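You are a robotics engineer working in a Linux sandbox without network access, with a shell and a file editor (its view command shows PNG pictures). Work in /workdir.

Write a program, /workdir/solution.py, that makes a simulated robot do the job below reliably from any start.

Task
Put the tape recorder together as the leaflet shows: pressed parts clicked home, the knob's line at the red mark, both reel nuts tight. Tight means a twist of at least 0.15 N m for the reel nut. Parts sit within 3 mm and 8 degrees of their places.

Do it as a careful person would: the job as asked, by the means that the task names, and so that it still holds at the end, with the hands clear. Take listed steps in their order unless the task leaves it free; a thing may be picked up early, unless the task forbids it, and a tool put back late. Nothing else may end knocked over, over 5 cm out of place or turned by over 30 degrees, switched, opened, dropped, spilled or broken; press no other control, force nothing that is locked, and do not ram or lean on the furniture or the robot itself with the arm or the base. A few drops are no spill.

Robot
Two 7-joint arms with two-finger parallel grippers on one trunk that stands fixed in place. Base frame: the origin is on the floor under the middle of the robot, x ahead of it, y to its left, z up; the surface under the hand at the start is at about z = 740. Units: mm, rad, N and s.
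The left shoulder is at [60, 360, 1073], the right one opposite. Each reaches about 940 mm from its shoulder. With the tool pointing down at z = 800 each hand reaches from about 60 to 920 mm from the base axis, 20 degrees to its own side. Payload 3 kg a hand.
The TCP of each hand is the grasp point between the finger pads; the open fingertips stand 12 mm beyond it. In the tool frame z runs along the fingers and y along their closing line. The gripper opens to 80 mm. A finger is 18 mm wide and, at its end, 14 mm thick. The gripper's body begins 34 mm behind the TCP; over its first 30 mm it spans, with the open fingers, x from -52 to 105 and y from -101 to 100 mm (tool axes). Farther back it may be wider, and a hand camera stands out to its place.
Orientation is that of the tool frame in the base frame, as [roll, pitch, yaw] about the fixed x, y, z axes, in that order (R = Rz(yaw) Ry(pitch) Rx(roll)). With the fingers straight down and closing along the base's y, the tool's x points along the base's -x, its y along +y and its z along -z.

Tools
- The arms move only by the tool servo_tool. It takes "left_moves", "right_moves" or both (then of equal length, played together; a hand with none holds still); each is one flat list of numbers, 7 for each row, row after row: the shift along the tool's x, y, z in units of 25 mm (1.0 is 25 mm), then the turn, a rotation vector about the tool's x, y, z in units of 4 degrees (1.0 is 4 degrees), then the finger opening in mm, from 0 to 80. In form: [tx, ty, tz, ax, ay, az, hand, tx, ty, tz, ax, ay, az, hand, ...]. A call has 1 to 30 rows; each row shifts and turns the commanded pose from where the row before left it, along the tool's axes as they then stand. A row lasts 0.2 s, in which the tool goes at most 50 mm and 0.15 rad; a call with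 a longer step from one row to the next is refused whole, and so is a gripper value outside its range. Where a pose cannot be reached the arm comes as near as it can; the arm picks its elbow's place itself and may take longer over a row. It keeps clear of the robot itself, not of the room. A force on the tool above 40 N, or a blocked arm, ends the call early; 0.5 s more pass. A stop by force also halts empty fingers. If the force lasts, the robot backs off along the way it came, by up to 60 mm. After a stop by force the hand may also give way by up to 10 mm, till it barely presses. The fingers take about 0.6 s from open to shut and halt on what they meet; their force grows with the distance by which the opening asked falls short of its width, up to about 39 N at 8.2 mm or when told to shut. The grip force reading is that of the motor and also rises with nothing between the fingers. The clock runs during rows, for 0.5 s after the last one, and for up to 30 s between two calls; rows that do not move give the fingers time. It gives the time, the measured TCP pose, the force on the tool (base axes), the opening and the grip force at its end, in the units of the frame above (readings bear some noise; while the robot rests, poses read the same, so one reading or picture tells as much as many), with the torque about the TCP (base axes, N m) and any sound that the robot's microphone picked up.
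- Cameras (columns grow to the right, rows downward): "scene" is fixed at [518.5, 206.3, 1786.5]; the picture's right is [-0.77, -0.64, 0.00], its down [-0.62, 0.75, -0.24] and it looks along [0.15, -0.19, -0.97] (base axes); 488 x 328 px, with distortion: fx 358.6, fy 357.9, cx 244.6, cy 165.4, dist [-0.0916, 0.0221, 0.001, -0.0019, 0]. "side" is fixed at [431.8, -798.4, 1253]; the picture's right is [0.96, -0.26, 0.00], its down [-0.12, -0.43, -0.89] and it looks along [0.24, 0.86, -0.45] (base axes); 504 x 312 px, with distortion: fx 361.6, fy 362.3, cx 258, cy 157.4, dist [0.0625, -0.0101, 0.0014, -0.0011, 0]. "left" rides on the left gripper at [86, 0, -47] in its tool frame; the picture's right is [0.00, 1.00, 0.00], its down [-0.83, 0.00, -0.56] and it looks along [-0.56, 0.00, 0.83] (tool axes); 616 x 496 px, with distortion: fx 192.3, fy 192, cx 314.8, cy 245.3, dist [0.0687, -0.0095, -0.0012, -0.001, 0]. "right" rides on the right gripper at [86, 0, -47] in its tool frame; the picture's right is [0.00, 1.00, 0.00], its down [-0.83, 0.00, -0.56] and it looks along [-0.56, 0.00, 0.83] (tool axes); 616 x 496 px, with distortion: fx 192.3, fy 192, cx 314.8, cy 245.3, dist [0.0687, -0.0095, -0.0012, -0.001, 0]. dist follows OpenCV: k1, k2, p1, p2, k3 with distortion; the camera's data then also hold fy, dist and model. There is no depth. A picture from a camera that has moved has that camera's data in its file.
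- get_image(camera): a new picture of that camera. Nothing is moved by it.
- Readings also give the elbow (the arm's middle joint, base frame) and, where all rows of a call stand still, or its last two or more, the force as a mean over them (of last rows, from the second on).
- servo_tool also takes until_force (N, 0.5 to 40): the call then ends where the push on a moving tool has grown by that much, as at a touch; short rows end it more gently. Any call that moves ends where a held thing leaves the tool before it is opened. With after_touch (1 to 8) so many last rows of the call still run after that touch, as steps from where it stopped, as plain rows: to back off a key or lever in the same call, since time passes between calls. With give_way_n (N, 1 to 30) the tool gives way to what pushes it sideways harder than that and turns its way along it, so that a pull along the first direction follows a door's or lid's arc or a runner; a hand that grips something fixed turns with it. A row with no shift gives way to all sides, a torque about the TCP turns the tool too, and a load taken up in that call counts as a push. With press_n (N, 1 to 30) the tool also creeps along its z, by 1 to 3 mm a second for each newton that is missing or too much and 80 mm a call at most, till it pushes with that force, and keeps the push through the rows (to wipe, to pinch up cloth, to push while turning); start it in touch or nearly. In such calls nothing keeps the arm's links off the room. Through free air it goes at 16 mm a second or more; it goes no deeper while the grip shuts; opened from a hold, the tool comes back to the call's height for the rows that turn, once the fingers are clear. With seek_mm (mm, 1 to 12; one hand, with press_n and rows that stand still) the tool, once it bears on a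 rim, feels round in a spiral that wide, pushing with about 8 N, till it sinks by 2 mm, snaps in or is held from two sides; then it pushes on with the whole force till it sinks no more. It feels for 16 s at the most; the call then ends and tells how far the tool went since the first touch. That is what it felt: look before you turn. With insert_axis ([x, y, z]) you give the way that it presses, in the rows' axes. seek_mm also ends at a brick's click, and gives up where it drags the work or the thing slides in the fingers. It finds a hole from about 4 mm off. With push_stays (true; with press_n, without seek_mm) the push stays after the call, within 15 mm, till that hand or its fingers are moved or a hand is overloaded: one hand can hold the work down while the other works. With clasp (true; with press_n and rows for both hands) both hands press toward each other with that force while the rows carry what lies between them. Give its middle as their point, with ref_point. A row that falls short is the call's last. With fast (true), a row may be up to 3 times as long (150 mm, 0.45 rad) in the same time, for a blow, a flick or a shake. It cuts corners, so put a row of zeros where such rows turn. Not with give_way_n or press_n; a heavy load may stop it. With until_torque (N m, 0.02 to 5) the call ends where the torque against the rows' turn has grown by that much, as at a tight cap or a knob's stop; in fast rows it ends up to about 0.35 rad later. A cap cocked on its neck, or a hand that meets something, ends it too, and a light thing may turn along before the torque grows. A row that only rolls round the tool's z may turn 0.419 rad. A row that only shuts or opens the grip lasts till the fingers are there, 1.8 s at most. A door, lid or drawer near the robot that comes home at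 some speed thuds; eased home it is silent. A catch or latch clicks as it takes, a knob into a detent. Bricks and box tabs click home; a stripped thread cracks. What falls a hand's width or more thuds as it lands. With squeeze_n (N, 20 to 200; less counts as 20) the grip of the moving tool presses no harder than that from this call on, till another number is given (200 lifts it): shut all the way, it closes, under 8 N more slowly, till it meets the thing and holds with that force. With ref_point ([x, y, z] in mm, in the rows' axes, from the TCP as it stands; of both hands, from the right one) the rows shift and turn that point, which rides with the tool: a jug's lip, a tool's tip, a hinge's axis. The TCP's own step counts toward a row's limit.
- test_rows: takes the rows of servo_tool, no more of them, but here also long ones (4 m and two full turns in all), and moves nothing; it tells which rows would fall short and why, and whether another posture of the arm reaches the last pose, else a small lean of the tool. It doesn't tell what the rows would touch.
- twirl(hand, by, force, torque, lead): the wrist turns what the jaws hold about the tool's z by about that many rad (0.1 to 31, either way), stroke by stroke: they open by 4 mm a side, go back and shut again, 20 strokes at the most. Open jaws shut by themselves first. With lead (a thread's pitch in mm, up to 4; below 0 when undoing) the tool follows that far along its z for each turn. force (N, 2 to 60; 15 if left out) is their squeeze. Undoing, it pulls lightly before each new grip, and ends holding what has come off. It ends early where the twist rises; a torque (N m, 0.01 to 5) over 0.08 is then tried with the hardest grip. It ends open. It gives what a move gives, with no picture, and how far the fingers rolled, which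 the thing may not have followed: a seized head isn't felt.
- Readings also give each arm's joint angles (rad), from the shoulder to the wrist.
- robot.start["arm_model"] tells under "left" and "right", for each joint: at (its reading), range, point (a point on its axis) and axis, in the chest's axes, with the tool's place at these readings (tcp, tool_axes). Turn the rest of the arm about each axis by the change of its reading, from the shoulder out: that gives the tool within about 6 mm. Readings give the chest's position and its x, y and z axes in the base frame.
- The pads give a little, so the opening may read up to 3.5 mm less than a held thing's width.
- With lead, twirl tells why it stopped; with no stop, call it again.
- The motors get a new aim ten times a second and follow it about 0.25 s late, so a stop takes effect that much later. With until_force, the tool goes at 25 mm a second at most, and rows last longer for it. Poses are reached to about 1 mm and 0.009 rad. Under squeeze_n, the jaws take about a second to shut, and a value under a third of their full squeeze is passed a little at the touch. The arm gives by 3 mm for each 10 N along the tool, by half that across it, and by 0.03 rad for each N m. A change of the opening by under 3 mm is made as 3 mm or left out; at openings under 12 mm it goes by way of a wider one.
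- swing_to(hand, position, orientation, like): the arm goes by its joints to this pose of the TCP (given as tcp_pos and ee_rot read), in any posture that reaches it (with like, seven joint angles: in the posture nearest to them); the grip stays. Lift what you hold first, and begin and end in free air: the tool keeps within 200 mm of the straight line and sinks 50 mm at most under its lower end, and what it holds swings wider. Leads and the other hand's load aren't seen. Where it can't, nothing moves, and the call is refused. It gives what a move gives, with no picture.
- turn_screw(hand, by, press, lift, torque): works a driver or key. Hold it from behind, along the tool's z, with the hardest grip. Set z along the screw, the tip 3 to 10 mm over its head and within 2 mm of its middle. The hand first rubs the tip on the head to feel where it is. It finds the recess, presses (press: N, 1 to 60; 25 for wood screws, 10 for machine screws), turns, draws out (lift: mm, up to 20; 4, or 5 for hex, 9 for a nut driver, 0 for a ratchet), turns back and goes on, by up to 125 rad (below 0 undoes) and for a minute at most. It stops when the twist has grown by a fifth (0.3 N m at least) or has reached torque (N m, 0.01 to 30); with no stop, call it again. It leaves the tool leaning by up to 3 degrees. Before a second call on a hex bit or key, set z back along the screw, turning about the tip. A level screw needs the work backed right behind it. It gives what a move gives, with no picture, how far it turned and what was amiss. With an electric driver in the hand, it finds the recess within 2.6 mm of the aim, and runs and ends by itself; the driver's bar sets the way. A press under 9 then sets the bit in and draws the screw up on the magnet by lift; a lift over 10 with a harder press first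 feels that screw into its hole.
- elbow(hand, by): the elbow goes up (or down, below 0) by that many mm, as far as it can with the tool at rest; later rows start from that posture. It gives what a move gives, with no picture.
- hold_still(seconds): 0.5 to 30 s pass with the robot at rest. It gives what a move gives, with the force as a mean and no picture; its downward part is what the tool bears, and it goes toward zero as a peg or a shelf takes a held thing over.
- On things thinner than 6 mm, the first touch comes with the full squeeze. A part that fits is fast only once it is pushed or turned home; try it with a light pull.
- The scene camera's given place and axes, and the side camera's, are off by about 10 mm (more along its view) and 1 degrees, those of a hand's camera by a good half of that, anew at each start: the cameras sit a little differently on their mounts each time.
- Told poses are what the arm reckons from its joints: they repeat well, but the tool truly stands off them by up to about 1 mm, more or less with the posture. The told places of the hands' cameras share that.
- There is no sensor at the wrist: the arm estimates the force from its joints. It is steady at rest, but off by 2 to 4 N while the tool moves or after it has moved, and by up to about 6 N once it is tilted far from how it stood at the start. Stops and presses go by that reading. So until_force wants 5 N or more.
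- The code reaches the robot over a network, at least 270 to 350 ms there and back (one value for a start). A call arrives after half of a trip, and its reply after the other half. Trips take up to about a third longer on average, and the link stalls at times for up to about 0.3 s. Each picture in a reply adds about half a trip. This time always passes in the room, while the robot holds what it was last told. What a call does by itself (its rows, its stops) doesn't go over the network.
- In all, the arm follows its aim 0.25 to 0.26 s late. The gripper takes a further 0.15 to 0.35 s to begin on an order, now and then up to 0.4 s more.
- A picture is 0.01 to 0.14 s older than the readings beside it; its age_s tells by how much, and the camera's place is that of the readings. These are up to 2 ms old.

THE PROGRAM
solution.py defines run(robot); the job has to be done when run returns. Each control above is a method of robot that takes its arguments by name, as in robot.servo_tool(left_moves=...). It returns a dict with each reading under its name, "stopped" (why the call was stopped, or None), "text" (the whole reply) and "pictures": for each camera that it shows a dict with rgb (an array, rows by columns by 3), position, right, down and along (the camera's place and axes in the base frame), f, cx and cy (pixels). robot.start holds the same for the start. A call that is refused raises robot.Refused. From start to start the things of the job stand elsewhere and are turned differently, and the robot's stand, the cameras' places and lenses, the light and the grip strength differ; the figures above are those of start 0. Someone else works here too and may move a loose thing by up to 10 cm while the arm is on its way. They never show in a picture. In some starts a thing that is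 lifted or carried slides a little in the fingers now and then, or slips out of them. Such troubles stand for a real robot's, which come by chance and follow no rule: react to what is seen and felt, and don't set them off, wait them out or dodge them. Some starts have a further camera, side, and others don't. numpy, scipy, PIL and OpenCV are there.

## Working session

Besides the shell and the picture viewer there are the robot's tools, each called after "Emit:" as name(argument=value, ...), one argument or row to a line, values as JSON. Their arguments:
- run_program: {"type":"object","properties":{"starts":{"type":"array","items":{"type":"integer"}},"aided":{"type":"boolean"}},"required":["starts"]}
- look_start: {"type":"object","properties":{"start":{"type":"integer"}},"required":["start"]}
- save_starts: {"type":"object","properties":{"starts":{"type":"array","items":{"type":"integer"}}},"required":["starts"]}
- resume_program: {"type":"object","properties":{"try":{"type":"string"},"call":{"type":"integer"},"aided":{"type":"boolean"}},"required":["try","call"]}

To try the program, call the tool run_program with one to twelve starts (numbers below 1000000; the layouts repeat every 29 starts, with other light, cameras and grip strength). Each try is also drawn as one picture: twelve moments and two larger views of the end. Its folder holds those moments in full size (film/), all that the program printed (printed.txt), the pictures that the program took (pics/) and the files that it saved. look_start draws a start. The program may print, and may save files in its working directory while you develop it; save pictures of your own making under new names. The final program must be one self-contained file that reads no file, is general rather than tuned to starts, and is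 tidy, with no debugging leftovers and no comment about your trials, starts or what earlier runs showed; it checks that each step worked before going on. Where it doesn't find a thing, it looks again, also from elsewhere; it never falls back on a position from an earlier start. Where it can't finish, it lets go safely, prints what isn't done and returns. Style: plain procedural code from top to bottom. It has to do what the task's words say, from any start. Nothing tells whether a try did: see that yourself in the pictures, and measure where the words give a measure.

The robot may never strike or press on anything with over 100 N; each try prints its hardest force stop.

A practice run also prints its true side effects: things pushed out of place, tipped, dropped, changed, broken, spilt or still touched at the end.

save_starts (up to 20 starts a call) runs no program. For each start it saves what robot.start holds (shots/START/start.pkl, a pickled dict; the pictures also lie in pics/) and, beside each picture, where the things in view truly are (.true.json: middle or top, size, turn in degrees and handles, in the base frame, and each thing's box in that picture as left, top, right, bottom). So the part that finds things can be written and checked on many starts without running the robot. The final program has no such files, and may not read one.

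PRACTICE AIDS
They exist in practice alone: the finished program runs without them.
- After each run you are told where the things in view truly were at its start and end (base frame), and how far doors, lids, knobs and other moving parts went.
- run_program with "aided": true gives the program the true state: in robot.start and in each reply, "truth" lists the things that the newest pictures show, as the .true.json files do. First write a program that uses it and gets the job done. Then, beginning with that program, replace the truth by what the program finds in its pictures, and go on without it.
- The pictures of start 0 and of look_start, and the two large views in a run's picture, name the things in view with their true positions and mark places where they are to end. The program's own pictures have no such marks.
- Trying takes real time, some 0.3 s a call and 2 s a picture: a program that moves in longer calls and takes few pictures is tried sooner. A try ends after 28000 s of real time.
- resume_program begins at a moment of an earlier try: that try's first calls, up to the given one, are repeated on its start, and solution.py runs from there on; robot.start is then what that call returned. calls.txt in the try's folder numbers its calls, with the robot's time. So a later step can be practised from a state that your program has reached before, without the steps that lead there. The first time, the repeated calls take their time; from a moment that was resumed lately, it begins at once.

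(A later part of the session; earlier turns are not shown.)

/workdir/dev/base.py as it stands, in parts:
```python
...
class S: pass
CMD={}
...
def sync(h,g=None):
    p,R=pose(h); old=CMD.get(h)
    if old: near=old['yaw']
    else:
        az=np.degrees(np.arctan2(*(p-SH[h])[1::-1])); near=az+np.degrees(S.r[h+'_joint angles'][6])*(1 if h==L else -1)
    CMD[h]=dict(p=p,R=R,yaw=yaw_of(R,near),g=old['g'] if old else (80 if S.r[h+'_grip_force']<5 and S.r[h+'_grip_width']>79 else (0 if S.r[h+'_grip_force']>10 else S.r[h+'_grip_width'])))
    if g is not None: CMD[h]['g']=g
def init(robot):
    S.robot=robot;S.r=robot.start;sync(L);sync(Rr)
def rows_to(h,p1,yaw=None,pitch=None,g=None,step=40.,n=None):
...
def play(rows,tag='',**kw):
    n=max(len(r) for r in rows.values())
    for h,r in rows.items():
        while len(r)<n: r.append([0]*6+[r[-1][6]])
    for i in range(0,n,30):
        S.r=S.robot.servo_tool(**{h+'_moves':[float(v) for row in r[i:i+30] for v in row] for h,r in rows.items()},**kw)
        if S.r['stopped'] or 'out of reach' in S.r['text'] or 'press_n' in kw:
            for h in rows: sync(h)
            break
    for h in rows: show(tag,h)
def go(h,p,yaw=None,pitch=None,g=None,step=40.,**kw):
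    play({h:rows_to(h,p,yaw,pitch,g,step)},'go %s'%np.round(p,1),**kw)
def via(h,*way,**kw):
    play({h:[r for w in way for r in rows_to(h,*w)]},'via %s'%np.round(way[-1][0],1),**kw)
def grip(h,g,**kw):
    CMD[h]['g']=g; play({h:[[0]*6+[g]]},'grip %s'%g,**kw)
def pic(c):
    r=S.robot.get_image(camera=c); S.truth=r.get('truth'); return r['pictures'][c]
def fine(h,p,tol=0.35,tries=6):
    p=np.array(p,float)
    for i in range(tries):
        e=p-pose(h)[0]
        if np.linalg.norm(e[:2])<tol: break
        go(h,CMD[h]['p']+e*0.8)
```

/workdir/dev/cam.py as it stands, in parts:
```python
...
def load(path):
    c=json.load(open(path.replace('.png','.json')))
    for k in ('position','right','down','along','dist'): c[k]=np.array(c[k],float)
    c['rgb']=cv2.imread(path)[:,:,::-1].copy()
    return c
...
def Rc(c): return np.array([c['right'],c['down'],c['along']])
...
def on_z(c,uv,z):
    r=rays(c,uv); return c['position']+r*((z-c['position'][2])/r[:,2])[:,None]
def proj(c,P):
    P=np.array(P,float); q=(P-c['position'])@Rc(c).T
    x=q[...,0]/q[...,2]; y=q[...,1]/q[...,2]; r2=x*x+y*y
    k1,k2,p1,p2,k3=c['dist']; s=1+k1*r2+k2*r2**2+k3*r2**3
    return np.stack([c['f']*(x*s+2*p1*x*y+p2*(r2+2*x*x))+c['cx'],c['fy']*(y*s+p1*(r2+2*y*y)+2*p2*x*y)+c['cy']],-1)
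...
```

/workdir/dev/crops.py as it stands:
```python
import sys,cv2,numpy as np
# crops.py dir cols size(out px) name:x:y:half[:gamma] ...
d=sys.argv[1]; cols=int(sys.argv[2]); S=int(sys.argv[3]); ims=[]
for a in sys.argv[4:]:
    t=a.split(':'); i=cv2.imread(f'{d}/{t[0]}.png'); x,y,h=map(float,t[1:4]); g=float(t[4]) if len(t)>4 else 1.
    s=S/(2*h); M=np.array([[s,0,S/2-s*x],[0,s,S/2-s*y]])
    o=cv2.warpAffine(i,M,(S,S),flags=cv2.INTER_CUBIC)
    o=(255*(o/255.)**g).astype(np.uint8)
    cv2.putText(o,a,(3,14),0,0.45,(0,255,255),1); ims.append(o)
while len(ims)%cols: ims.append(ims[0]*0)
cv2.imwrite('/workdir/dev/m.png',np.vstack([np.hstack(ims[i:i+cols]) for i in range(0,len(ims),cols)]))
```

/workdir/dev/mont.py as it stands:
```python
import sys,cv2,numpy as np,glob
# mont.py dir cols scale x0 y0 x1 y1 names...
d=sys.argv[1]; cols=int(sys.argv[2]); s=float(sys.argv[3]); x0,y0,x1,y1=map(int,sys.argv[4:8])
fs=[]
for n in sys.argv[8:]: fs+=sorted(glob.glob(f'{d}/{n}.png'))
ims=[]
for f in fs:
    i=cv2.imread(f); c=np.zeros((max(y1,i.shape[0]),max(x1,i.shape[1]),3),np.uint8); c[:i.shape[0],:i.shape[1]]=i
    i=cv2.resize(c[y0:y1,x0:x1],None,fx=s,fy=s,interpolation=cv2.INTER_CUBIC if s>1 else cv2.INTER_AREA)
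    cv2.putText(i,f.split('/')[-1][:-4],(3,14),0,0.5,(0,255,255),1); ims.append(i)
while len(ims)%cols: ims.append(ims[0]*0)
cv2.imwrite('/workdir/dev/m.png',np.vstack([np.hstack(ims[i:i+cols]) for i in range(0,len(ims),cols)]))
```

View /workdir/dev/m.png

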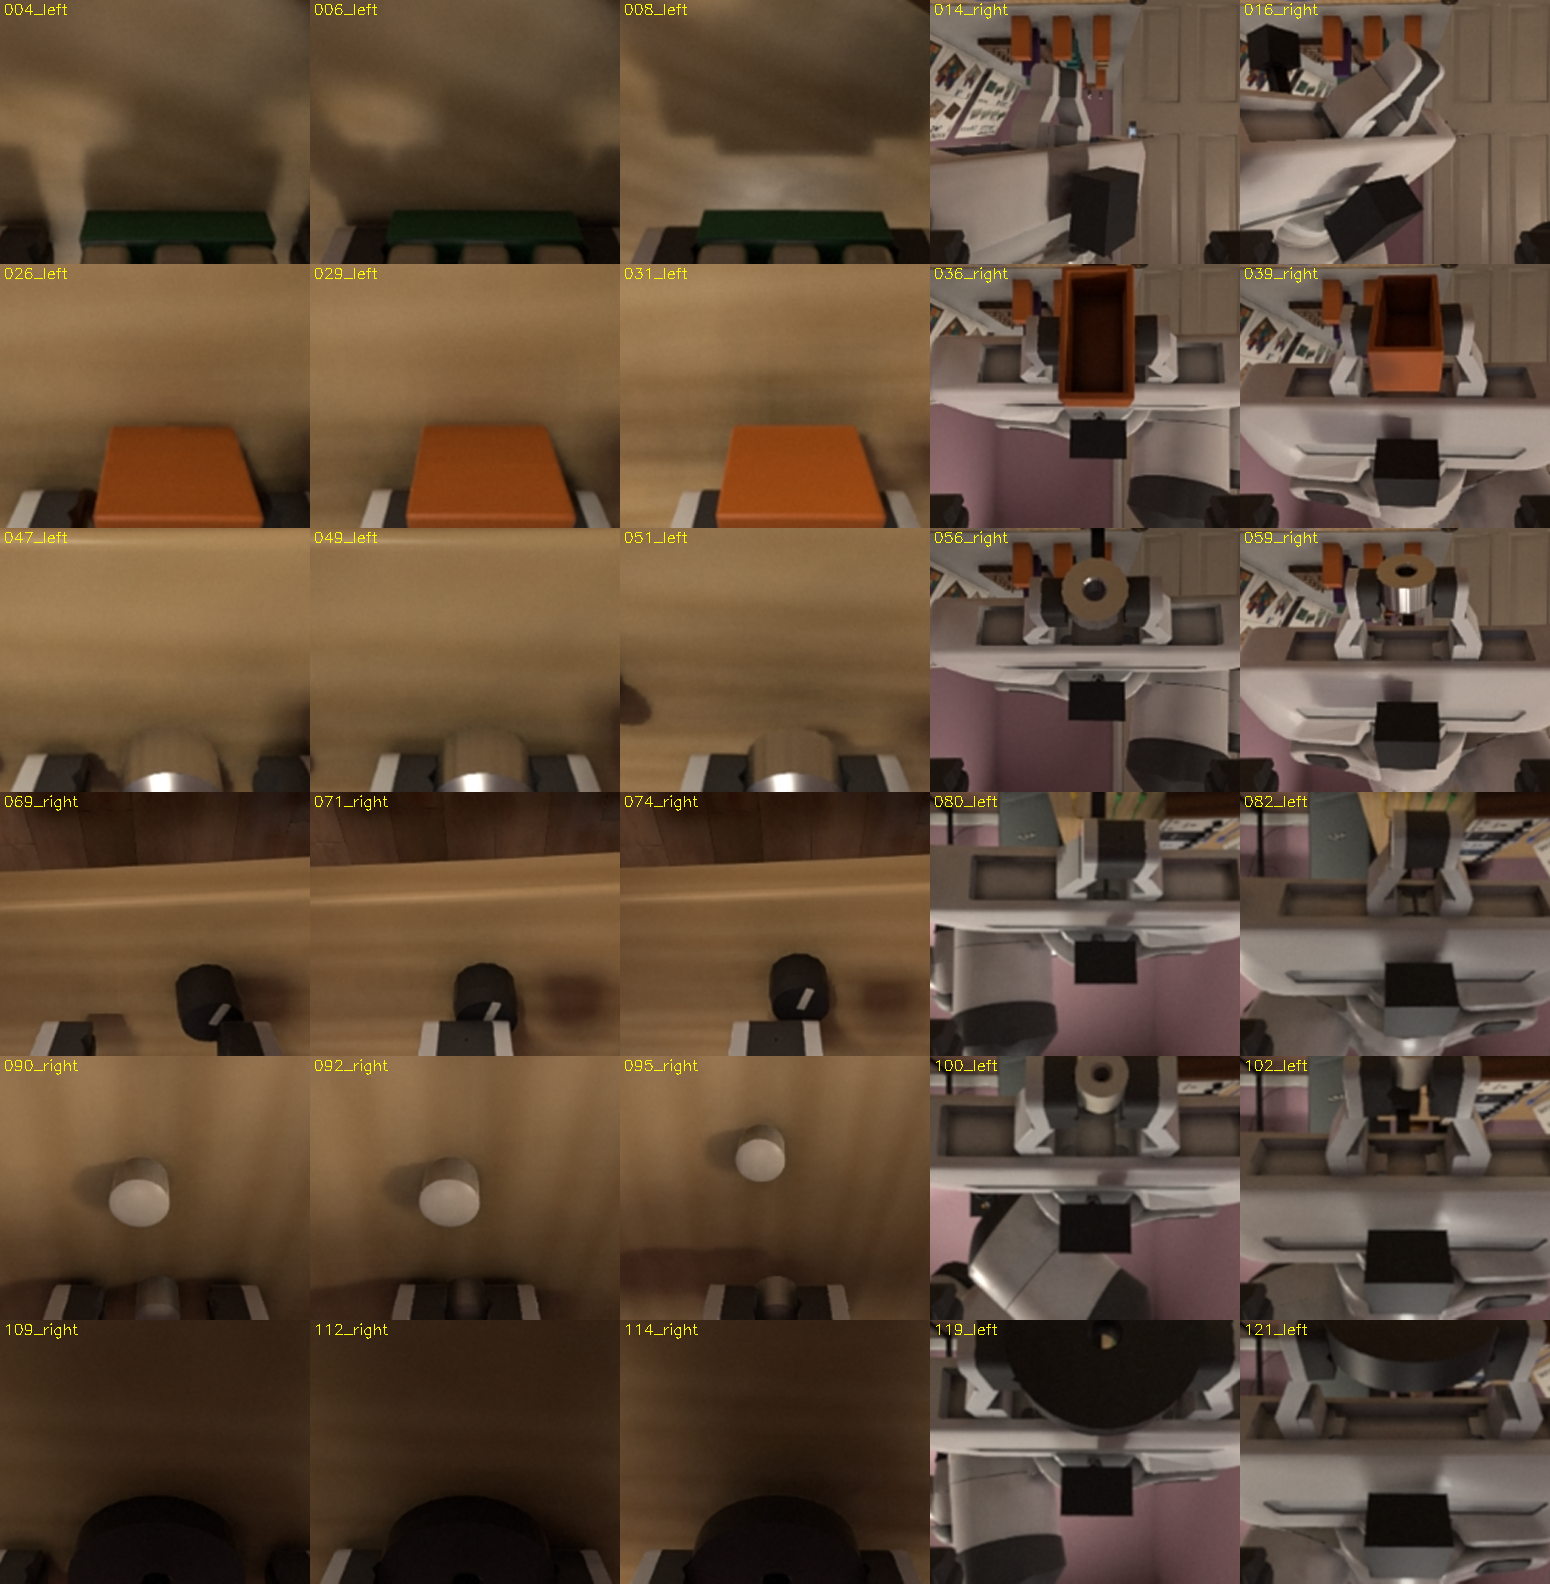

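```bash
cd /workdir; D=$(ls -d runs/* | tail -1); sed -n '3,7p' $D/printed.txt | cut -c1-260; grep -n -B3 -A1 "582.*754" $D/printed.txt | cut -c1-330 | head -8; python3 dev/crops.py $D/pics 4 300 036_right:323:205:55:.5 056_right:321:204:35:.6 100_left:326:180:20:.6 008_left:325:345:75:.6 031_left:325:345:90:.6 051_left:325:345:50:.6 095_right:315:345:40:.6 114_right:315:345:90:.5
```

```text
via [691 136 754] l t 7.6 p [690.5, 136.3, 753.6] rot [-3.14, 0.0, 0.44] F [0.0, -0.8, 0.4] T [-0.05, -0.27, -0.11] w 68.0 0.1
grip 0 l t 10.3 p [690.4, 136.6, 753.7] rot [-3.14, 0.0, 0.44] F [0.0, -0.6, 0.3] T [-0.05, -0.33, -0.1] w 47.3 39.1
go [691 136 774] l t 12.1 p [690.7, 136.2, 773.0] rot [-3.138, 0.001, 0.44] F [1.6, -1.5, 0.0] T [0.03, -0.19, 0.0] w 47.3 38.4
via [620 120 930] l t 14.3 p [687.6, 136.0, 928.7] rot [3.137, 0.059, 0.485] F [-0.2, 1.4, 0.4] T [-0.11, -0.18, 0.11] w 31.9 0.1 stopped in row 5 (left hand): the held thing left the tool; the commanded pose is now the measured one
via [ 620  -60 1000] r t 18.9 p [620.3, -59.0, 1000.5] rot [-3.142, 0.981, -1.567] F [0.0, -0.8, -0.6] T [0.0, 0.11, -0.01] w 80.1 0.1
39-go [607 220 950] l t 96.2 p [607.2, 220.9, 949.2] rot [3.14, 0.007, 3.137] F [0.5, -0.6, 0.1] T [0.05, -0.31, 0.11] w 40.6 0.1
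40-go [ 620  300 1000] l t 97.6 p [620.5, 300.7, 999.3] rot [3.141, 0.005, 3.137] F [0.7, -1.1, 1.2] T [0.12, 0.02, -0.05] w 40.6 0.0
41-go [ 620 -200  950] r t 101.4 p [615.4, -219.0, 952.3] rot [-3.133, 0.004, 3.094] F [-0.6, -1.0, 0.7] T [0.01, -0.08, -0.03] w 80.1 0.0
42:via [582 -42 754] r t 104.5 p [587.5, -59.2, 767.8] rot [3.124, 0.007, 3.098] F [-6.3, -5.7, 26.4] T [0.47, 0.38, 0.33] w 41.4 0.1
43-grip 0 r t 106.5 p [589.0, -54.4, 768.4] rot [3.131, 0.011, 3.096] F [0.3, 7.9, 24.3] T [0.09, 0.23, -0.06] w 0.0 19.3
--
48-go [620  30 930] r t 122.3 p [627.0, 10.3, 930.6] rot [-3.137, 0.871, -1.618] F [-0.5, -0.4, 1.3] T [-0.21, 0.1, -0.15] w 0.0 19.4
49- r t 126.6 p [615.2, -219.3, 931.8] rot [-3.14, 0.009, 3.091] F [-1.0, 1.5, 1.5] T [-0.36, 0.19, 0.06] w 0.0 19.3
```

View /workdir/dev/m.png

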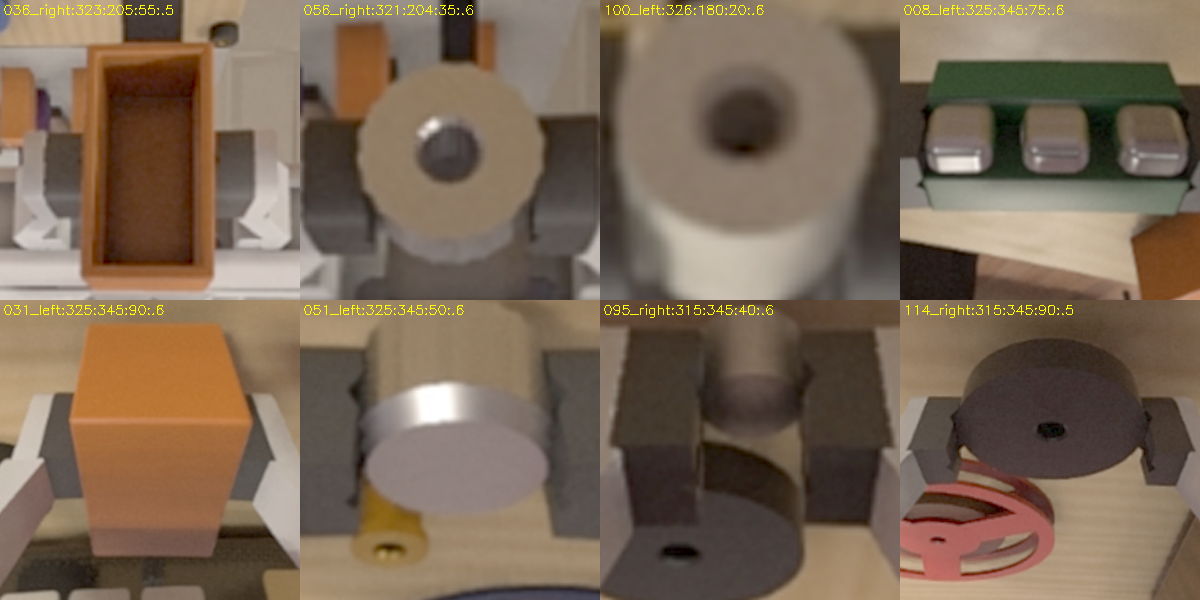

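```bash
cd /workdir; python3 - <<'E'
s=open('dev/base.py').read()
s=s.replace("""        if S.r['stopped'] or 'out of reach' in S.r['text'] or 'press_n' in kw:
            for h in rows: sync(h)
""","""        if S.r['stopped'] or 'out of reach' in S.r['text'] or 'press_n' in kw:
            for h in ((L,Rr) if S.r['stopped'] else rows): sync(h)
""")
s+='''
def shift2(d,n,g=None):
    play({h:rows_to(h,CMD[h]['p']+d,g=g,n=n) for h in (L,Rr)},'both %s'%d)
def take(h,xy,yaw,w,pitch=0,z=753.7,up=830):
    via(h,([*CMD[h]['p'][:2],max(up,CMD[h]['p'][2])],),([*xy,up],yaw,pitch,min(80,w+16)))
    via(h,([*xy,z+15],),([*xy,z],None,None,None,8)); fine(h,[*xy,z],0.5); grip(h,0)
def put(h,xy,yaw,w,z=753.7,up=790):
    via(h,([*CMD[h]['p'][:2],up],None,None,None,15),([*xy,up],yaw),([*xy,z+8],None,None,None,15),([*xy,z+.3],None,None,None,4)); grip(h,min(80,w+12))
    go(h,[*xy,850])
'''
open('dev/base.py','w').write(s)
E
cat dev/base.py > solution.py; cat >> solution.py <<'E'
def run(robot):
    init(robot)
    take(Rr,(582,-42),0,22); put(Rr,(600,-280),0,22)
    take(Rr,(691,-43),90,54,up=860); go(Rr,[691,-43,760],step=4); go(Rr,[660,-43,760],step=10); put(Rr,(640,-225),90,54,up=785)
    take(Rr,(710-1,18),0,14,15,755,up=860); go(Rr,[700,18,760],step=4); put(Rr,(585,-330),0,14,755,up=785)
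    go(Rr,[620,-330,950],0,0)
    take(L,(691,136),25,48,up=860); go(L,[680,136,760],step=4); put(L,(650,275),0,48)
    take(L,(591,158),0,18); put(L,(560,240),0,18)
    take(L,(618,30),-6,29); put(L,(715,300),-90,29,up=790)
    go(L,[715,300,900]);
    play({L:rows_to(L,[818,123.5,880],-15,15,30),Rr:rows_to(Rr,[818,-113.5,880],15,15,30)})
    shift2([0,0,-52],5); shift2([0,0,0],1,0); shift2([0,0,5],3)
    shift2([-10,0,0],6); shift2([-190,0,0],30); shift2([3,0,-5],3); shift2([0,0,0],1,30); shift2([0,0,80],3)
    for h,o,s in ((L,Rr,1),(Rr,L,-1)):
        go(o,[560,-380*s,1000],0,0,80)
        for p,yaw,pitch in (([690,0,980],0,0),([690,0,980],-80*s,0),([690,0,980],-160*s,0),([690,0,900],-160*s,0),([690,0,900],-80*s,0),([690,0,900],0,0),([690,0,900],70*s,0),
                  ([690,0,900],0,-15),([660,0,900],0,20),([650,100,870],0,0),([650,0,870],0,0),([650,-100,870],0,0),([740,75,880],0,0),([740,-75,880],0,0),
                  ([610,90,865],-90*s,0),([610,-60,865],-90*s,0),([610,-60,865],-180*s,0),([610,90,865],-180*s,0)):
            go(h,p,yaw,pitch,80); pic(h)
        go(h,[600,200*s,950],0,0)
E
```

```text
(no output)
```

Emit:
run_program(
  starts=[0],
  aided=true,
)

```text
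start 0: the program ran to its end; ended at 246 s after 141 calls; force stops 5, the hardest at 44 N; side effects: none; picture: runs/009_start0/film.png
truly, at the start (base frame, mm): tape recorder middle [866.0, 5.0, 792.0], turned -90.0 degrees; reel platter middle [691.0, -43.0, 745.0], turned -36.0 degrees; full reel middle [833.0, -277.0, 746.0], turned -97.0 degrees; guide roller middle [685.0, 209.0, 747.0], turned 65.0 degrees; reel platter middle [703.0, -215.0, 745.0], turned -100.0 degrees; empty reel middle [804.0, 255.0, 746.0], turned -88.0 degrees; guide roller middle [591.0, 158.0, 747.0], turned -150.0 degrees; pinch roller middle [558.0, 324.0, 747.0], turned -41.0 degrees; reel nut middle [607.0, 220.0, 748.0], turned 66.0 degrees; reel nut middle [581.0, -195.0, 748.0], turned 108.0 degrees; roller cap middle [687.0, -301.0, 746.0], turned -9.0 degrees; roller cap middle [691.0, -346.0, 746.0], turned 77.0 degrees; roller cap middle [710.0, 18.0, 746.0], turned 180.0 degrees; head block middle [691.0, 136.0, 749.0], turned 115.0 degrees; head cover middle [618.0, 30.0, 752.0], turned -6.0 degrees; speed knob middle [582.0, -42.0, 748.0], turned 68.0 degrees
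truly, at the end (base frame, mm): tape recorder middle [738.0, 4.0, 792.0], turned -91.0 degrees; reel platter middle [601.0, -44.0, 745.0], turned -46.0 degrees; full reel middle [833.0, -277.0, 746.0], turned -97.0 degrees; guide roller middle [685.0, 209.0, 747.0], turned 65.0 degrees; reel platter middle [703.0, -215.0, 745.0], turned -100.0 degrees; empty reel middle [804.0, 255.0, 746.0], turned -88.0 degrees; guide roller middle [560.0, 240.0, 747.0], turned -150.0 degrees; pinch roller middle [558.0, 324.0, 747.0], turned -41.0 degrees; reel nut middle [607.0, 220.0, 748.0], turned 66.0 degrees; reel nut middle [581.0, -195.0, 748.0], turned 108.0 degrees; roller cap middle [687.0, -301.0, 746.0], turned -9.0 degrees; roller cap middle [691.0, -346.0, 746.0], turned 77.0 degrees; roller cap middle [587.0, -330.0, 746.0], turned 179.0 degrees; head block middle [651.0, 276.0, 749.0], turned 90.0 degrees; head cover middle [716.0, 301.0, 752.0], turned -90.0 degrees; speed knob middle [600.0, -280.0, 748.0], turned 68.0 degrees
0.6] T [0.13, -0.25, 0.06] w 79.8 0.1
go [690   0 980] r t 188.8 p [689.8, -0.1, 980.3] rot [-3.135, -0.002, -3.141] F [-0.2, -0.1, 0.7] T [-0.1, 0.01, 0.0] w 79.5 0.1
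go [690   0 980] r t 192.4 p [689.9, -0.9, 980.1] rot [-3.14, -0.003, -1.742] F [0.1, 1.6, 2.1] T [-0.26, 0.11, 0.03] w 79.5 0.0
go [690   0 980] r t 196.0 p [689.9, -0.8, 980.2] rot [-3.141, -0.003, -0.342] F [-0.8, -0.8, 1.2] T [0.01, -0.01, -0.04] w 79.5 0.0
go [690   0 900] r t 198.0 p [689.1, -0.0, 900.7] rot [-3.142, -0.003, -0.346] F [-0.6, 1.2, 2.0] T [-0.23, -0.01, 0.1] w 79.5 0.0
go [690   0 900] r t 201.7 p [690.3, -0.3, 899.9] rot [-3.138, 0.0, -1.747] F [-1.0, 0.9, 1.5] T [-0.15, 0.12, 0.1] w 79.5 0.1
go [690   0 900] r t 205.3 p [689.2, -0.3, 900.4] rot [-3.141, -0.002, 3.14] F [-0.3, -0.2, 0.8] T [0.0, 0.02, 0.07] w 79.5 0.2
go [690   0 900] r t 208.8 p [689.8, -1.3, 899.6] rot [3.141, -0.003, 1.914] F [0.8, 0.3, -0.3] T [-0.1, 0.19, 0.16] w 79.5 0.1
go [690   0 900] r t 212.2 p [689.6, -1.0, 899.6] rot [-3.142, -0.26, -3.138] F [-1.2, -0.3, 0.6] T [-0.1, -0.11, 0.05] w 79.5 0.1
go [660   0 900] r t 214.6 p [659.7, -1.0, 900.3] rot [3.138, 0.349, 3.14] F [-1.2, 1.6, 2.0] T [-0.09, 0.12, -0.04] w 79.5 0.0
go [650 100 870] r t 216.6 p [649.3, 100.1, 870.3] rot [-3.137, -0.002, 3.142] F [-0.3, 0.3, 1.9] T [-0.08, 0.1, 0.01] w 79.5 0.1
go [650   0 870] r t 218.7 p [649.5, -0.2, 869.6] rot [3.136, -0.002, -3.14] F [1.0, 0.0, 0.8] T [-0.08, 0.29, 0.07] w 79.5 0.0
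go [ 650 -100  870] r t 220.7 p [649.4, -100.1, 869.4] rot [3.136, -0.002, -3.14] F [0.1, -0.7, 0.3] T [0.12, 0.19, -0.01] w 79.5 0.0
go [740  75 880] r t 223.7 p [739.5, 74.4, 879.9] rot [3.138, -0.002, 3.141] F [0.3, -0.2, 1.3] T [-0.1, 0.18, 0.01] w 79.5 0.0
go [740 -75 880] r t 226.2 p [740.1, -75.2, 879.6] rot [3.136, -0.002, -3.14] F [1.5, 0.5, 1.8] T [-0.1, 0.26, -0.04] w 79.5 0.0
go [610  90 865] r t 230.0 p [610.1, 88.9, 865.6] rot [3.14, -0.003, -1.573] F [-1.3, 0.5, 0.2] T [-0.1, -0.06, -0.02] w 79.5 0.0
go [610 -60 865] r t 232.3 p [609.8, -60.5, 865.7] rot [-3.138, 0.004, -1.571] F [-1.2, 0.3, 0.8] T [-0.12, 0.09, 0.04] w 79.5 0.0
go [610 -60 865] r t 236.1 p [610.0, -60.1, 866.1] rot [-3.141, -0.003, 0.0] F [-1.2, -0.5, 1.2] T [0.01, 0.01, 0.05] w 79.5 0.1
go [610  90 865] r t 239.3 p [610.6, 88.8, 865.7] rot [-3.14, 0.0, 0.0] F [1.0, 0.9, 1.6] T [-0.14, 0.1, -0.17] w 79.5 0.1
go [ 600 -200  950] r t 246.3 p [599.9, -200.1, 949.6] rot [3.14, -0.005, -3.138] F [-1.2, 1.3, 0.9] T [-0.29, 0.03, -0.06] w 79.5 0.0
```

```bash
cd /workdir; D=$(ls -d runs/* | tail -1); grep -E "grip 0|stop|reach|sound|both" $D/printed.txt | cut -c1-300|head -30; ls $D/pics/*.png | xargs -n1 basename | tr '\n' ' '; python3 dev/mont.py $D/pics 6 0.42 0 0 616 496 '0[1-9]*_left' '1*_left'
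```

```text
grip 0 r t 5.5 p [582.3, -41.6, 754.0] rot [-3.14, -0.002, 3.138] F [1.0, 0.6, 0.6] T [-0.18, 0.23, 0.13] w 20.7 39.5
via [691.  -43.  753.7] r t 17.2 p [692.0, -42.9, 792.3] rot [-3.138, 0.0, -1.571] F [-1.5, 1.1, 2.6] T [-0.1, 0.03, 0.08] w 69.7 0.1 stopped in row 4 (right hand): the force on the tool passed its limit at 40 N (the readings are from after the stop); the commanded pose is now the measured one
go [691.2 -43.  761.4] r t 18.4 p [694.9, -41.3, 788.4] rot [-3.091, 0.009, -1.583] F [-2.0, -0.4, 1.5] T [-0.11, -0.05, -0.01] w 69.7 0.2 stopped in row 1 (right hand): the force on the tool passed its limit at 40 N (the readings are from after the stop); the commanded pose is now the measured one
go [691.8 -42.7 760.6] r t 19.7 p [694.7, -41.1, 785.2] rot [-3.068, 0.012, -1.589] F [0.0, 0.0, 0.8] T [-0.03, 0.02, -0.07] w 69.7 0.0 stopped in row 1 (right hand): the force on the tool passed its limit at 40 N (the readings are from after the stop); the commanded pose is now the measured one
go [691.7 -42.6 760. ] r t 21.1 p [693.6, -41.7, 771.2] rot [-3.047, 0.012, -1.594] F [0.7, 1.4, 1.5] T [-0.28, 0.29, 0.01] w 69.7 0.0 stopped in row 1 (right hand): the force on the tool passed its limit at 42 N (the readings are from after the stop); the commanded pose is now the measured one
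go [683.  -45.5 733.8] r t 24.4 p [695.8, -42.0, 765.1] rot [-2.956, 0.021, -1.59] F [11.5, 3.5, 20.3] T [-0.34, 0.64, 0.23] w 69.7 0.0 stopped in row 1 (right hand): the force on the tool passed its limit at 44 N (the readings are from after the stop); the commanded pose is now the measured one
grip 0 r t 27.0 p [696.9, -41.8, 765.3] rot [-2.951, 0.019, -1.59] F [0.6, 0.4, 2.5] T [-0.04, 0.2, 0.0] w 0.0 26.9
grip 0 r t 49.5 p [708.9, 18.6, 755.4] rot [-3.137, 0.267, -3.14] F [1.2, 0.9, 2.7] T [-0.12, 0.3, -0.01] w 12.9 39.1
grip 0 l t 67.0 p [690.7, 136.1, 753.7] rot [-3.141, 0.002, -2.705] F [-0.2, -0.3, 1.3] T [0.26, -0.04, -0.07] w 47.6 39.0
grip 0 l t 79.4 p [591.4, 158.3, 753.1] rot [-3.141, 0.002, 3.142] F [1.2, -1.5, 0.6] T [0.19, -0.16, 0.14] w 16.8 38.6
grip 0 l t 92.3 p [618.3, 30.1, 754.0] rot [3.138, 0.004, 3.037] F [1.0, 0.4, 1.3] T [-0.18, -0.09, 0.07] w 28.8 39.1
both [0, 0, -52] l t 107.4 p [819.0, 124.7, 828.2] rot [3.14, 0.263, 2.878] F [0.4, -1.5, 0.8] T [-0.1, -0.09, 0.1] w 30.0 0.1
both [0, 0, -52] r t 107.4 p [819.5, -113.1, 829.5] rot [-3.14, 0.265, -2.876] F [-1.0, 1.2, 2.1] T [-0.27, 0.02, 0.07] w 30.0 0.1
both [0, 0, 0] l t 109.1 p [818.4, 121.6, 828.0] rot [-3.142, 0.263, 2.877] F [-0.4, -6.1, 1.4] T [0.03, 0.0, -0.06] w 5.6 39.0
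both [0, 0, 0] r t 109.1 p [819.3, -112.9, 829.2] rot [-3.14, 0.264, -2.876] F [-1.6, 2.7, 1.7] T [-0.14, 0.06, 0.08] w 5.6 38.9
both [0, 0, 5] l t 110.6 p [818.4, 121.6, 828.0] rot [-3.142, 0.263, 2.877] F [4.0, -7.1, -6.0] T [-0.01, -0.21, -0.04] w 5.6 39.4
both [0, 0, 5] r t 110.6 p [819.3, -112.9, 829.2] rot [-3.14, 0.264, -2.878] F [-2.0, 2.5, -8.9] T [-0.12, 0.03, 0.11] w 5.6 38.5
both [-10, 0, 0] l t 112.8 p [810.9, 122.6, 828.3] rot [-3.142, 0.265, 2.878] F [11.2, -5.9, -9.6] T [0.1, -0.11, 0.0] w 5.6 39.4
both [-10, 0, 0] r t 112.8 p [811.5, -111.9, 829.3] rot [-3.14, 0.267, -2.876] F [6.4, 4.1, -15.6] T [0.14, 0.05, 0.08] w 5.6 39.0
both [-190, 0, 0] l t 118.5 p [663.0, 125.6, 833.5] rot [3.14, 0.263, 2.878] F [2.2, -2.1, 0.0] T [0.24, 0.01, -0.01] w 0.0 30.3 stopped in row 24 (left hand): the held thing left the tool; the commanded pose is now the measured one
both [-190, 0, 0] r t 118.5 p [664.5, -114.5, 835.0] rot [-3.138, 0.267, -2.878] F [-1.8, 0.7, 1.4] T [-0.19, -0.06, 0.07] w 0.0 29.5 stopped in row 24 (left hand): the held thing left the tool; the commanded pose is now the measured one
both [3, 0, -5] l t 120.0 p [666.2, 125.5, 828.4] rot [3.14, 0.263, 2.878] F [0.4, -1.6, 0.7] T [0.14, -0.14, -0.01] w 0.0 30.6
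both [3, 0, -5] r t 120.0 p [667.5, -114.4, 830.0] rot [-3.14, 0.264, -2.876] F [-1.9, -0.1, 1.8] T [0.01, 0.05, 0.1] w 0.0 30.7
both [0, 0, 0] l t 121.4 p [666.3, 125.5, 828.4] rot [3.14, 0.263, 2.878] F [0.6, -1.5, 0.5] T [0.13, -0.14, -0.04] w 30.0 0.0
both [0, 0, 0] r t 121.4 p [667.5, -114.4, 830.0] rot [-3.138, 0.264, -2.876] F [-1.8, -0.2, 1.7] T [0.02, 0.05, 0.1] w 30.0 0.1
both [0, 0, 80] l t 122.9 p [665.4, 125.8, 907.6] rot [3.14, 0.262, 2.878] F [1.1, -1.8, 0.1] T [0.15, -0.11, -0.07] w 30.0 0.1
both [0, 0, 80] r t 122.9 p [668.1, -114.8, 909.3] rot [-3.14, 0.264, -2.876] F [0.2, 0.0, 1.9] T [-0.07, 0.3, 0.12] w 30.0 0.1
000_left.png 000_right.png 000_scene.png 000_side.png 089_left.png 091_left.png 094_left.png 096_left.png 098_left.png 101_left.png 103_left.png 105_left.png 108_left.png 110_left.png 112_left.png 114_left.png 117_left.png 119_left.png 121_left.png 124_left.png 126_left.png 128_left.png 133_right.png 135_right.png 138_right.png 140_right.png 142_right.png 144_right.png 147_right.png 149_right.png 151_right.png 153_right.png 155_right.png 158_right.png 160_right.png 162_right.png 164_right.png 167_right.png 169_right.png 171_right.png 
```

View /workdir/dev/m.png

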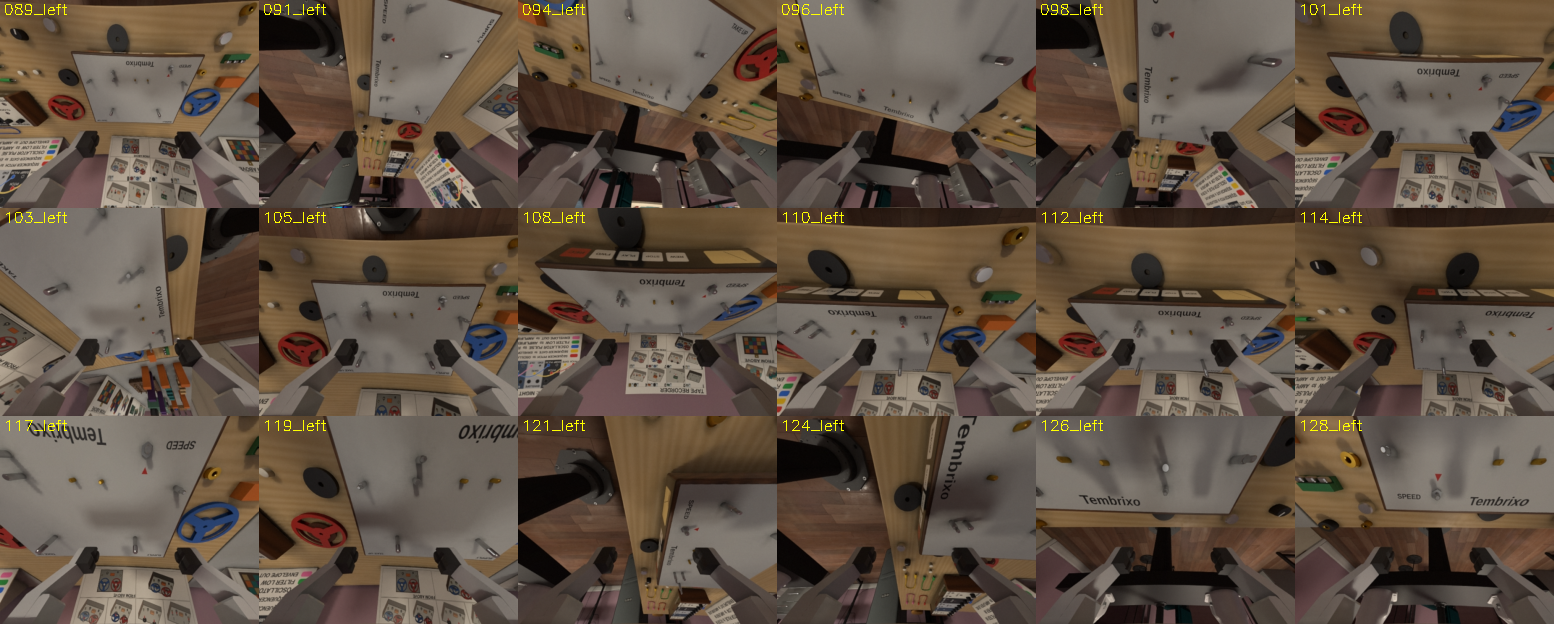

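```bash
cd /workdir/dev; python3 crops.py ../runs/009_start0/pics 4 380 110_left:440:218:20 101_left:560:130:20 121_left:370:165:20 128_left:225:215:20 117_left:410:335:20 089_left:420:290:20 126_left:300:228:20 112_left:200:205:20
```

```text
(no output)
```

View /workdir/dev/m.png

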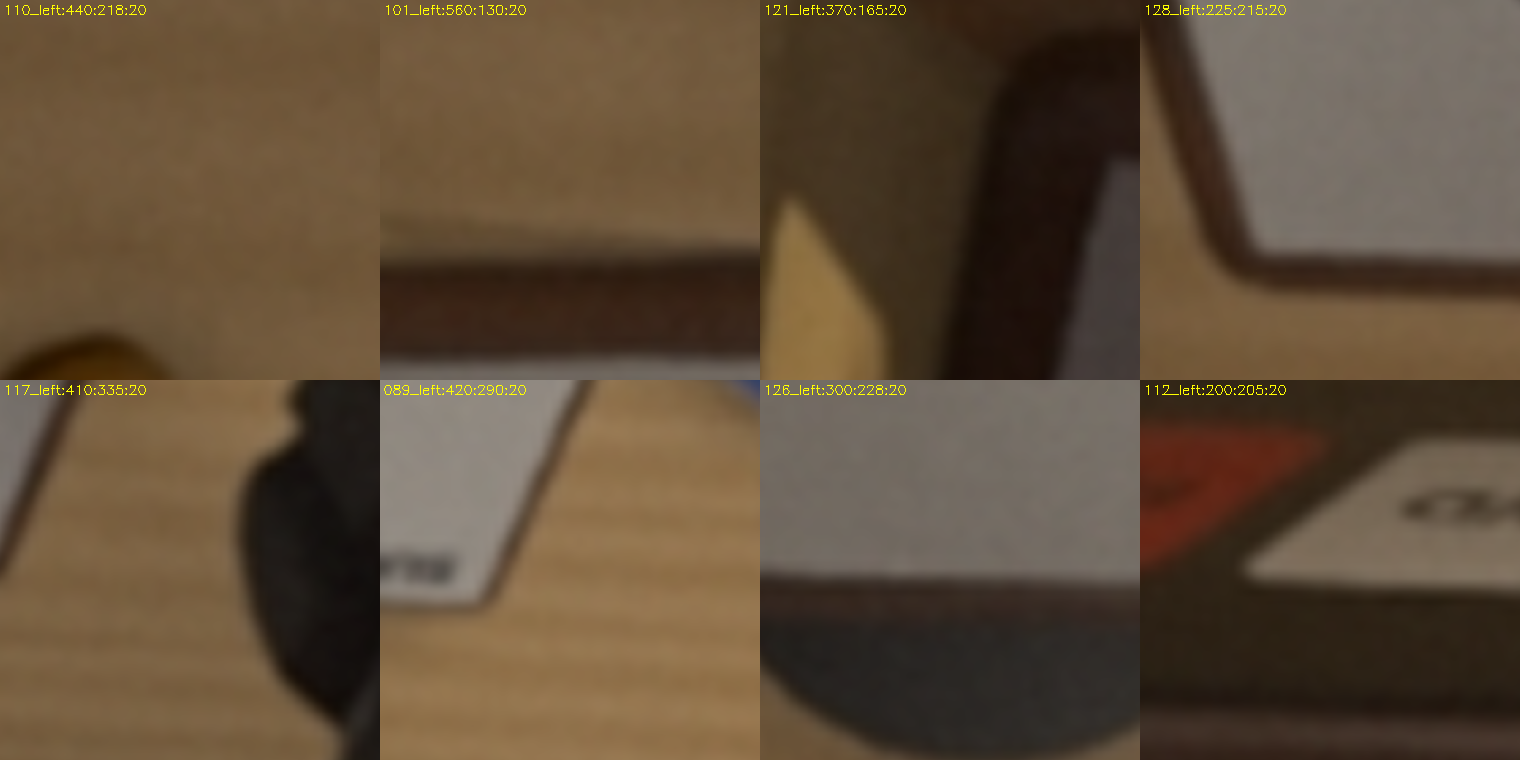

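```bash
cd /workdir/dev; cat > calib0.py <<'E'
from cam import *
import glob,re,sys
from scipy.spatial.transform import Rotation as Rot
from scipy.optimize import least_squares
from scipy.ndimage import map_coordinates
D='../runs/009_start0/'
lines=[l for l in open(D+'printed.txt')]
def corrected(c,d):
    c=dict(c); R=Rc(c); c['position']=c['position']+d[:3]@R
    R=Rot.from_rotvec(d[3:]/100).as_matrix().T@R
    c['right'],c['down'],c['along']=R; return c
def deck_pts(q,uv,h=0):
    a=np.radians(q[2]); ex=np.array([np.cos(a),np.sin(a),0]); ey=np.array([-np.sin(a),np.cos(a),0])
    uv=np.array(uv,float)
    return np.array([q[0],q[1],q[3]+h])+uv[...,:1]*ex+uv[...,1:2]*ey
def edges(c,q,W,H,half):
    img=cv2.GaussianBlur(c['rgb'].astype(np.float32),(0,0),0.7); ch=img[...,2]-0.5*img[...,0]
    out=[]
    for k,(ax,sg) in enumerate(((0,1),(0,-1),(1,1),(1,-1))):
        t=np.arange(-[H,W][ax]/2+6,[H,W][ax]/2-5,4.); uv=np.zeros((len(t),2)); uv[:,ax]=sg*[W,H][ax]/2; uv[:,1-ax]=t
        P=deck_pts(q,uv); ok=((P-c['position'])@c['along']>0.45*np.linalg.norm(P-c['position'],axis=1)); uv=uv[ok]
        if not len(uv): continue
        e=np.eye(2); p=proj(c,deck_pts(q,uv)); tg=proj(c,deck_pts(q,uv+e[1-ax]))-p; o=proj(c,deck_pts(q,uv+sg*e[ax]))-p
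        n=np.c_[tg[:,1],-tg[:,0]]; n/=np.linalg.norm(n,axis=1)[:,None]; n*=np.sign((n*o).sum(1))[:,None]
        s=np.arange(-half-2,half+2.01,0.25); g=p[:,None]+s[None,:,None]*n[:,None]
        v=map_coordinates(ch,[g[...,1],g[...,0]],order=3,mode='nearest'); dv=v[:,:-8]-v[:,8:]; i=dv.argmax(1)
        for j in range(len(p)):
            if 4<i[j]<dv.shape[1]-5 and dv[j,i[j]]>12 and 5<p[j,0]<610 and 5<p[j,1]<(305 if abs(p[j,0]-315)>60 else 420):
                w=np.clip(dv[j,i[j]-4:i[j]+5]-0.5*dv[j,i[j]],0,None); a,b,cc=dv[j,i[j]-2],dv[j,i[j]],dv[j,i[j]+2]
                off=s[i[j]+4]+0.5*0.5*(a-cc)/(a-2*b+cc)
                out.append((*(p[j]+off*n[j]),ax,sg,abs((n[j]*o[j]).sum())))
    return np.array(out).reshape(-1,5)
def resid(c,q,W,H,E):
    if not len(E): return np.zeros(0)
    P=on_z(c,E[:,:2],q[3])[:,:2]-q[:2]; a=np.radians(q[2]); uv=P@np.array([[np.cos(a),-np.sin(a)],[np.sin(a),np.cos(a)]])
    ax=E[:,2].astype(int); return (uv[np.arange(len(E)),ax]*E[:,3]-np.where(ax==0,W,H)/2)*E[:,4]
if __name__=='__main__':
  res={}
  for h in ('left','right'):
    fs=sorted(glob.glob(D+f'pics/*_{h}.png'))[1:]; cs=[load(f) for f in fs]
    gl=[l for l in lines if l.startswith('go') and f'] {h[0]} t' in l][-19:-1] if h=='right' else None
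    if gl:
        for l,c in list(zip(gl,cs))[:8]:
            p=np.array(eval(re.search(r' p (\[.*?\])',l)[1])); R=Rot.from_euler('xyz',eval(re.search(r'rot (\[.*?\])',l)[1])).as_matrix()
            print(np.round(R.T@(c['position']-p),2),np.round(R.T@c['along'],4))
    x=np.r_[np.zeros(6),738,4,-91,810,284,214]
    for half in (18,8,3,2):
        Es=[edges(corrected(c,x[:6]),x[6:10],x[10],x[11],half) for c in cs]
        f=lambda x:np.concatenate([resid(corrected(c,x[:6]),x[6:10],x[10],x[11],E) for c,E in zip(cs,Es)])
        r=least_squares(f,x,loss='cauchy',f_scale=max(0.4,half/8)); x=r.x
        print(h,np.round(x,2),len(r.fun),np.median(abs(r.fun)).round(3))
    for f,c,E in zip(fs,cs,Es):
        cc=corrected(c,x[:6]); r=least_squares(lambda d:np.r_[resid(cc,x[6:10]+d,x[10],x[11],E),d*[.1,.1,.3,.3]],np.zeros(4),loss='cauchy',f_scale=.4)
        print(f[-13:],np.round(c['position']),len(E),np.round(r.x,2),np.median(abs(r.fun)).round(2))
    res[h]=x
  np.savez('cal009.npz',**res)
E
python3 calib0.py
```

```text
left [-4.4500e+00  4.8400e+00  1.2430e+01 -3.0000e-01 -3.6000e-01 -4.8000e-01
  7.3836e+02  4.3900e+00 -9.1300e+01  8.1147e+02  2.8046e+02  2.1034e+02] 2284 0.144
left [-4.4700e+00  4.7200e+00  1.2490e+01 -3.7000e-01 -3.6000e-01 -4.9000e-01
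  7.3838e+02  4.4300e+00 -9.1280e+01  8.1141e+02  2.8047e+02  2.1036e+02] 2271 0.144
left [-4.4800e+00  4.6800e+00  1.2490e+01 -3.9000e-01 -3.6000e-01 -4.9000e-01
  7.3839e+02  4.4100e+00 -9.1290e+01  8.1138e+02  2.8051e+02  2.1039e+02] 2264 0.141
left [-4.4800e+00  4.6800e+00  1.2490e+01 -3.9000e-01 -3.6000e-01 -4.9000e-01
  7.3839e+02  4.4100e+00 -9.1290e+01  8.1138e+02  2.8051e+02  2.1039e+02] 2264 0.143
/089_left.png [6.040e+02 1.000e+00 1.028e+03] 236 [ 0.23 -0.06  0.03  0.  ] 0.07
/091_left.png [ 675.   85. 1028.] 200 [-0.04  0.15 -0.09  0.02] 0.07
/094_left.png [ 770.   30. 1027.] 174 [ 0.09  0.05 -0.04 -0.18] 0.06
/096_left.png [770.  30. 947.] 118 [ 0.35  0.01 -0.02 -0.08] 0.09
/098_left.png [675.  85. 947.] 115 [-0.13 -0.31 -0.11  0.15] 0.11
/101_left.png [604.   0. 948.] 164 [0.03 0.15 0.03 0.02] 0.08
/103_left.png [660. -80. 947.] 115 [ 0.06  0.19  0.08 -0.06] 0.05
/105_left.png [619.   1. 968.] 143 [-0.1   0.18  0.04  0.04] 0.08
/108_left.png [563.   0. 915.] 206 [-0.1  -0.16  0.04  0.09] 0.16
/110_left.png [564. 100. 917.] 112 [ 0.02  0.13 -0.01 -0.2 ] 0.08
/112_left.png [564.   0. 917.] 128 [0.02 0.09 0.01 0.04] 0.11
/114_left.png [564. -99. 918.] 115 [-0.28  0.18 -0.01  0.36] 0.1
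/117_left.png [654.  76. 927.] 81 [-0.27 -0.11 -0.02  0.17] 0.06
/119_left.png [653. -74. 927.] 69 [-0.09 -0.17 -0.1   0.05] 0.06
/121_left.png [609. 176. 913.] 99 [-0.24 -0.07 -0.09  0.37] 0.07
/124_left.png [610.  26. 913.] 46 [ 0.11  0.15 -0.1   0.05] 0.08
/126_left.png [696. -59. 913.] 76 [-0.04  0.06  0.02  0.06] 0.05
/128_left.png [696.  90. 912.] 67 [ 0.04 -0.26 -0.    0.08] 0.07
[ 84.89  -1.56 -46.82] [-0.5635  0.0011  0.8261]
[ 86.45  -0.99 -47.34] [-0.5621 -0.0017  0.8271]
[ 87.21   0.93 -47.24] [-0.5626 -0.0009  0.8267]
[ 87.73   1.18 -46.74] [-0.5625 -0.      0.8268]
[ 86.93  -0.82 -47.1 ] [-0.5639  0.0018  0.8258]
[ 84.49  -1.66 -47.03] [-0.5628  0.0014  0.8267]
[ 84.72   0.2  -47.65] [-0.5627  0.0027  0.8266]
[ 84.79  -0.83 -47.6 ] [-0.5626 -0.002   0.8266]
right [ 6.6000e-01 -7.1000e-01 -2.9500e+00  2.0000e-01 -9.4000e-01 -1.3000e-01
  7.3947e+02  2.7600e+00 -9.1370e+01  8.1170e+02  2.7982e+02  2.0989e+02] 2488 0.183
right [ 7.4000e-01 -8.0000e-01 -3.0400e+00  1.7000e-01 -9.9000e-01 -8.0000e-02
  7.3954e+02  2.7100e+00 -9.1410e+01  8.1158e+02  2.8001e+02  2.1003e+02] 2580 0.166
right [ 7.8000e-01 -7.8000e-01 -3.0800e+00  1.8000e-01 -1.0000e+00 -8.0000e-02
  7.3954e+02  2.6700e+00 -9.1430e+01  8.1159e+02  2.8001e+02  2.1007e+02] 2558 0.158
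right [ 7.8000e-01 -7.8000e-01 -3.0800e+00  1.8000e-01 -1.0000e+00 -8.0000e-02
  7.3954e+02  2.6700e+00 -9.1430e+01  8.1159e+02  2.8001e+02  2.1007e+02] 2559 0.159
133_right.png [ 6.050e+02 -1.000e+00  1.027e+03] 236 [ 0.03 -0.12  0.01 -0.03] 0.1
135_right.png [ 676.  -86. 1028.] 225 [ 0.23  0.03 -0.01 -0.12] 0.08
138_right.png [ 772.  -31. 1028.] 195 [ 0.07 -0.11  0.01 -0.18] 0.11
140_right.png [771. -31. 948.] 134 [ 0.29 -0.05  0.1  -0.19] 0.13
142_right.png [676. -86. 947.] 136 [-0.09  0.36  0.03 -0.06] 0.06
144_right.png [605.  -2. 948.] 167 [-0.01  0.03  0.   -0.07] 0.06
147_right.png [662.  78. 948.] 146 [-0.04  0.17 -0.06  0.07] 0.08
149_right.png [620.  -2. 967.] 150 [-0.15 -0.03  0.02  0.08] 0.07
151_right.png [564.  -2. 916.] 211 [ 0.01 -0.36  0.01 -0.13] 0.19
153_right.png [565.  98. 917.] 137 [-0.37 -0.17 -0.01  0.3 ] 0.07
155_right.png [565.  -2. 917.] 132 [-0.15  0.13  0.01  0.25] 0.12
158_right.png [ 565. -102.  918.] 126 [-0.36 -0.05 -0.04  0.56] 0.08
160_right.png [655.  73. 927.] 134 [0.1  0.16 0.01 0.31] 0.11
162_right.png [655. -77. 927.] 114 [-0.    0.04 -0.    0.02] 0.11
164_right.png [611.   2. 913.] 47 [ 0.13 -0.89 -0.01 -0.08] 0.05
167_right.png [ 611. -148.  913.] 108 [-0.05  0.16  0.01  0.02] 0.08
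169_right.png [696. -62. 914.] 84 [ 0.09 -0.21 -0.02  0.1 ] 0.07
171_right.png [697.  87. 913.] 77 [-0.15 -0.25  0.    0.11] 0.1
```

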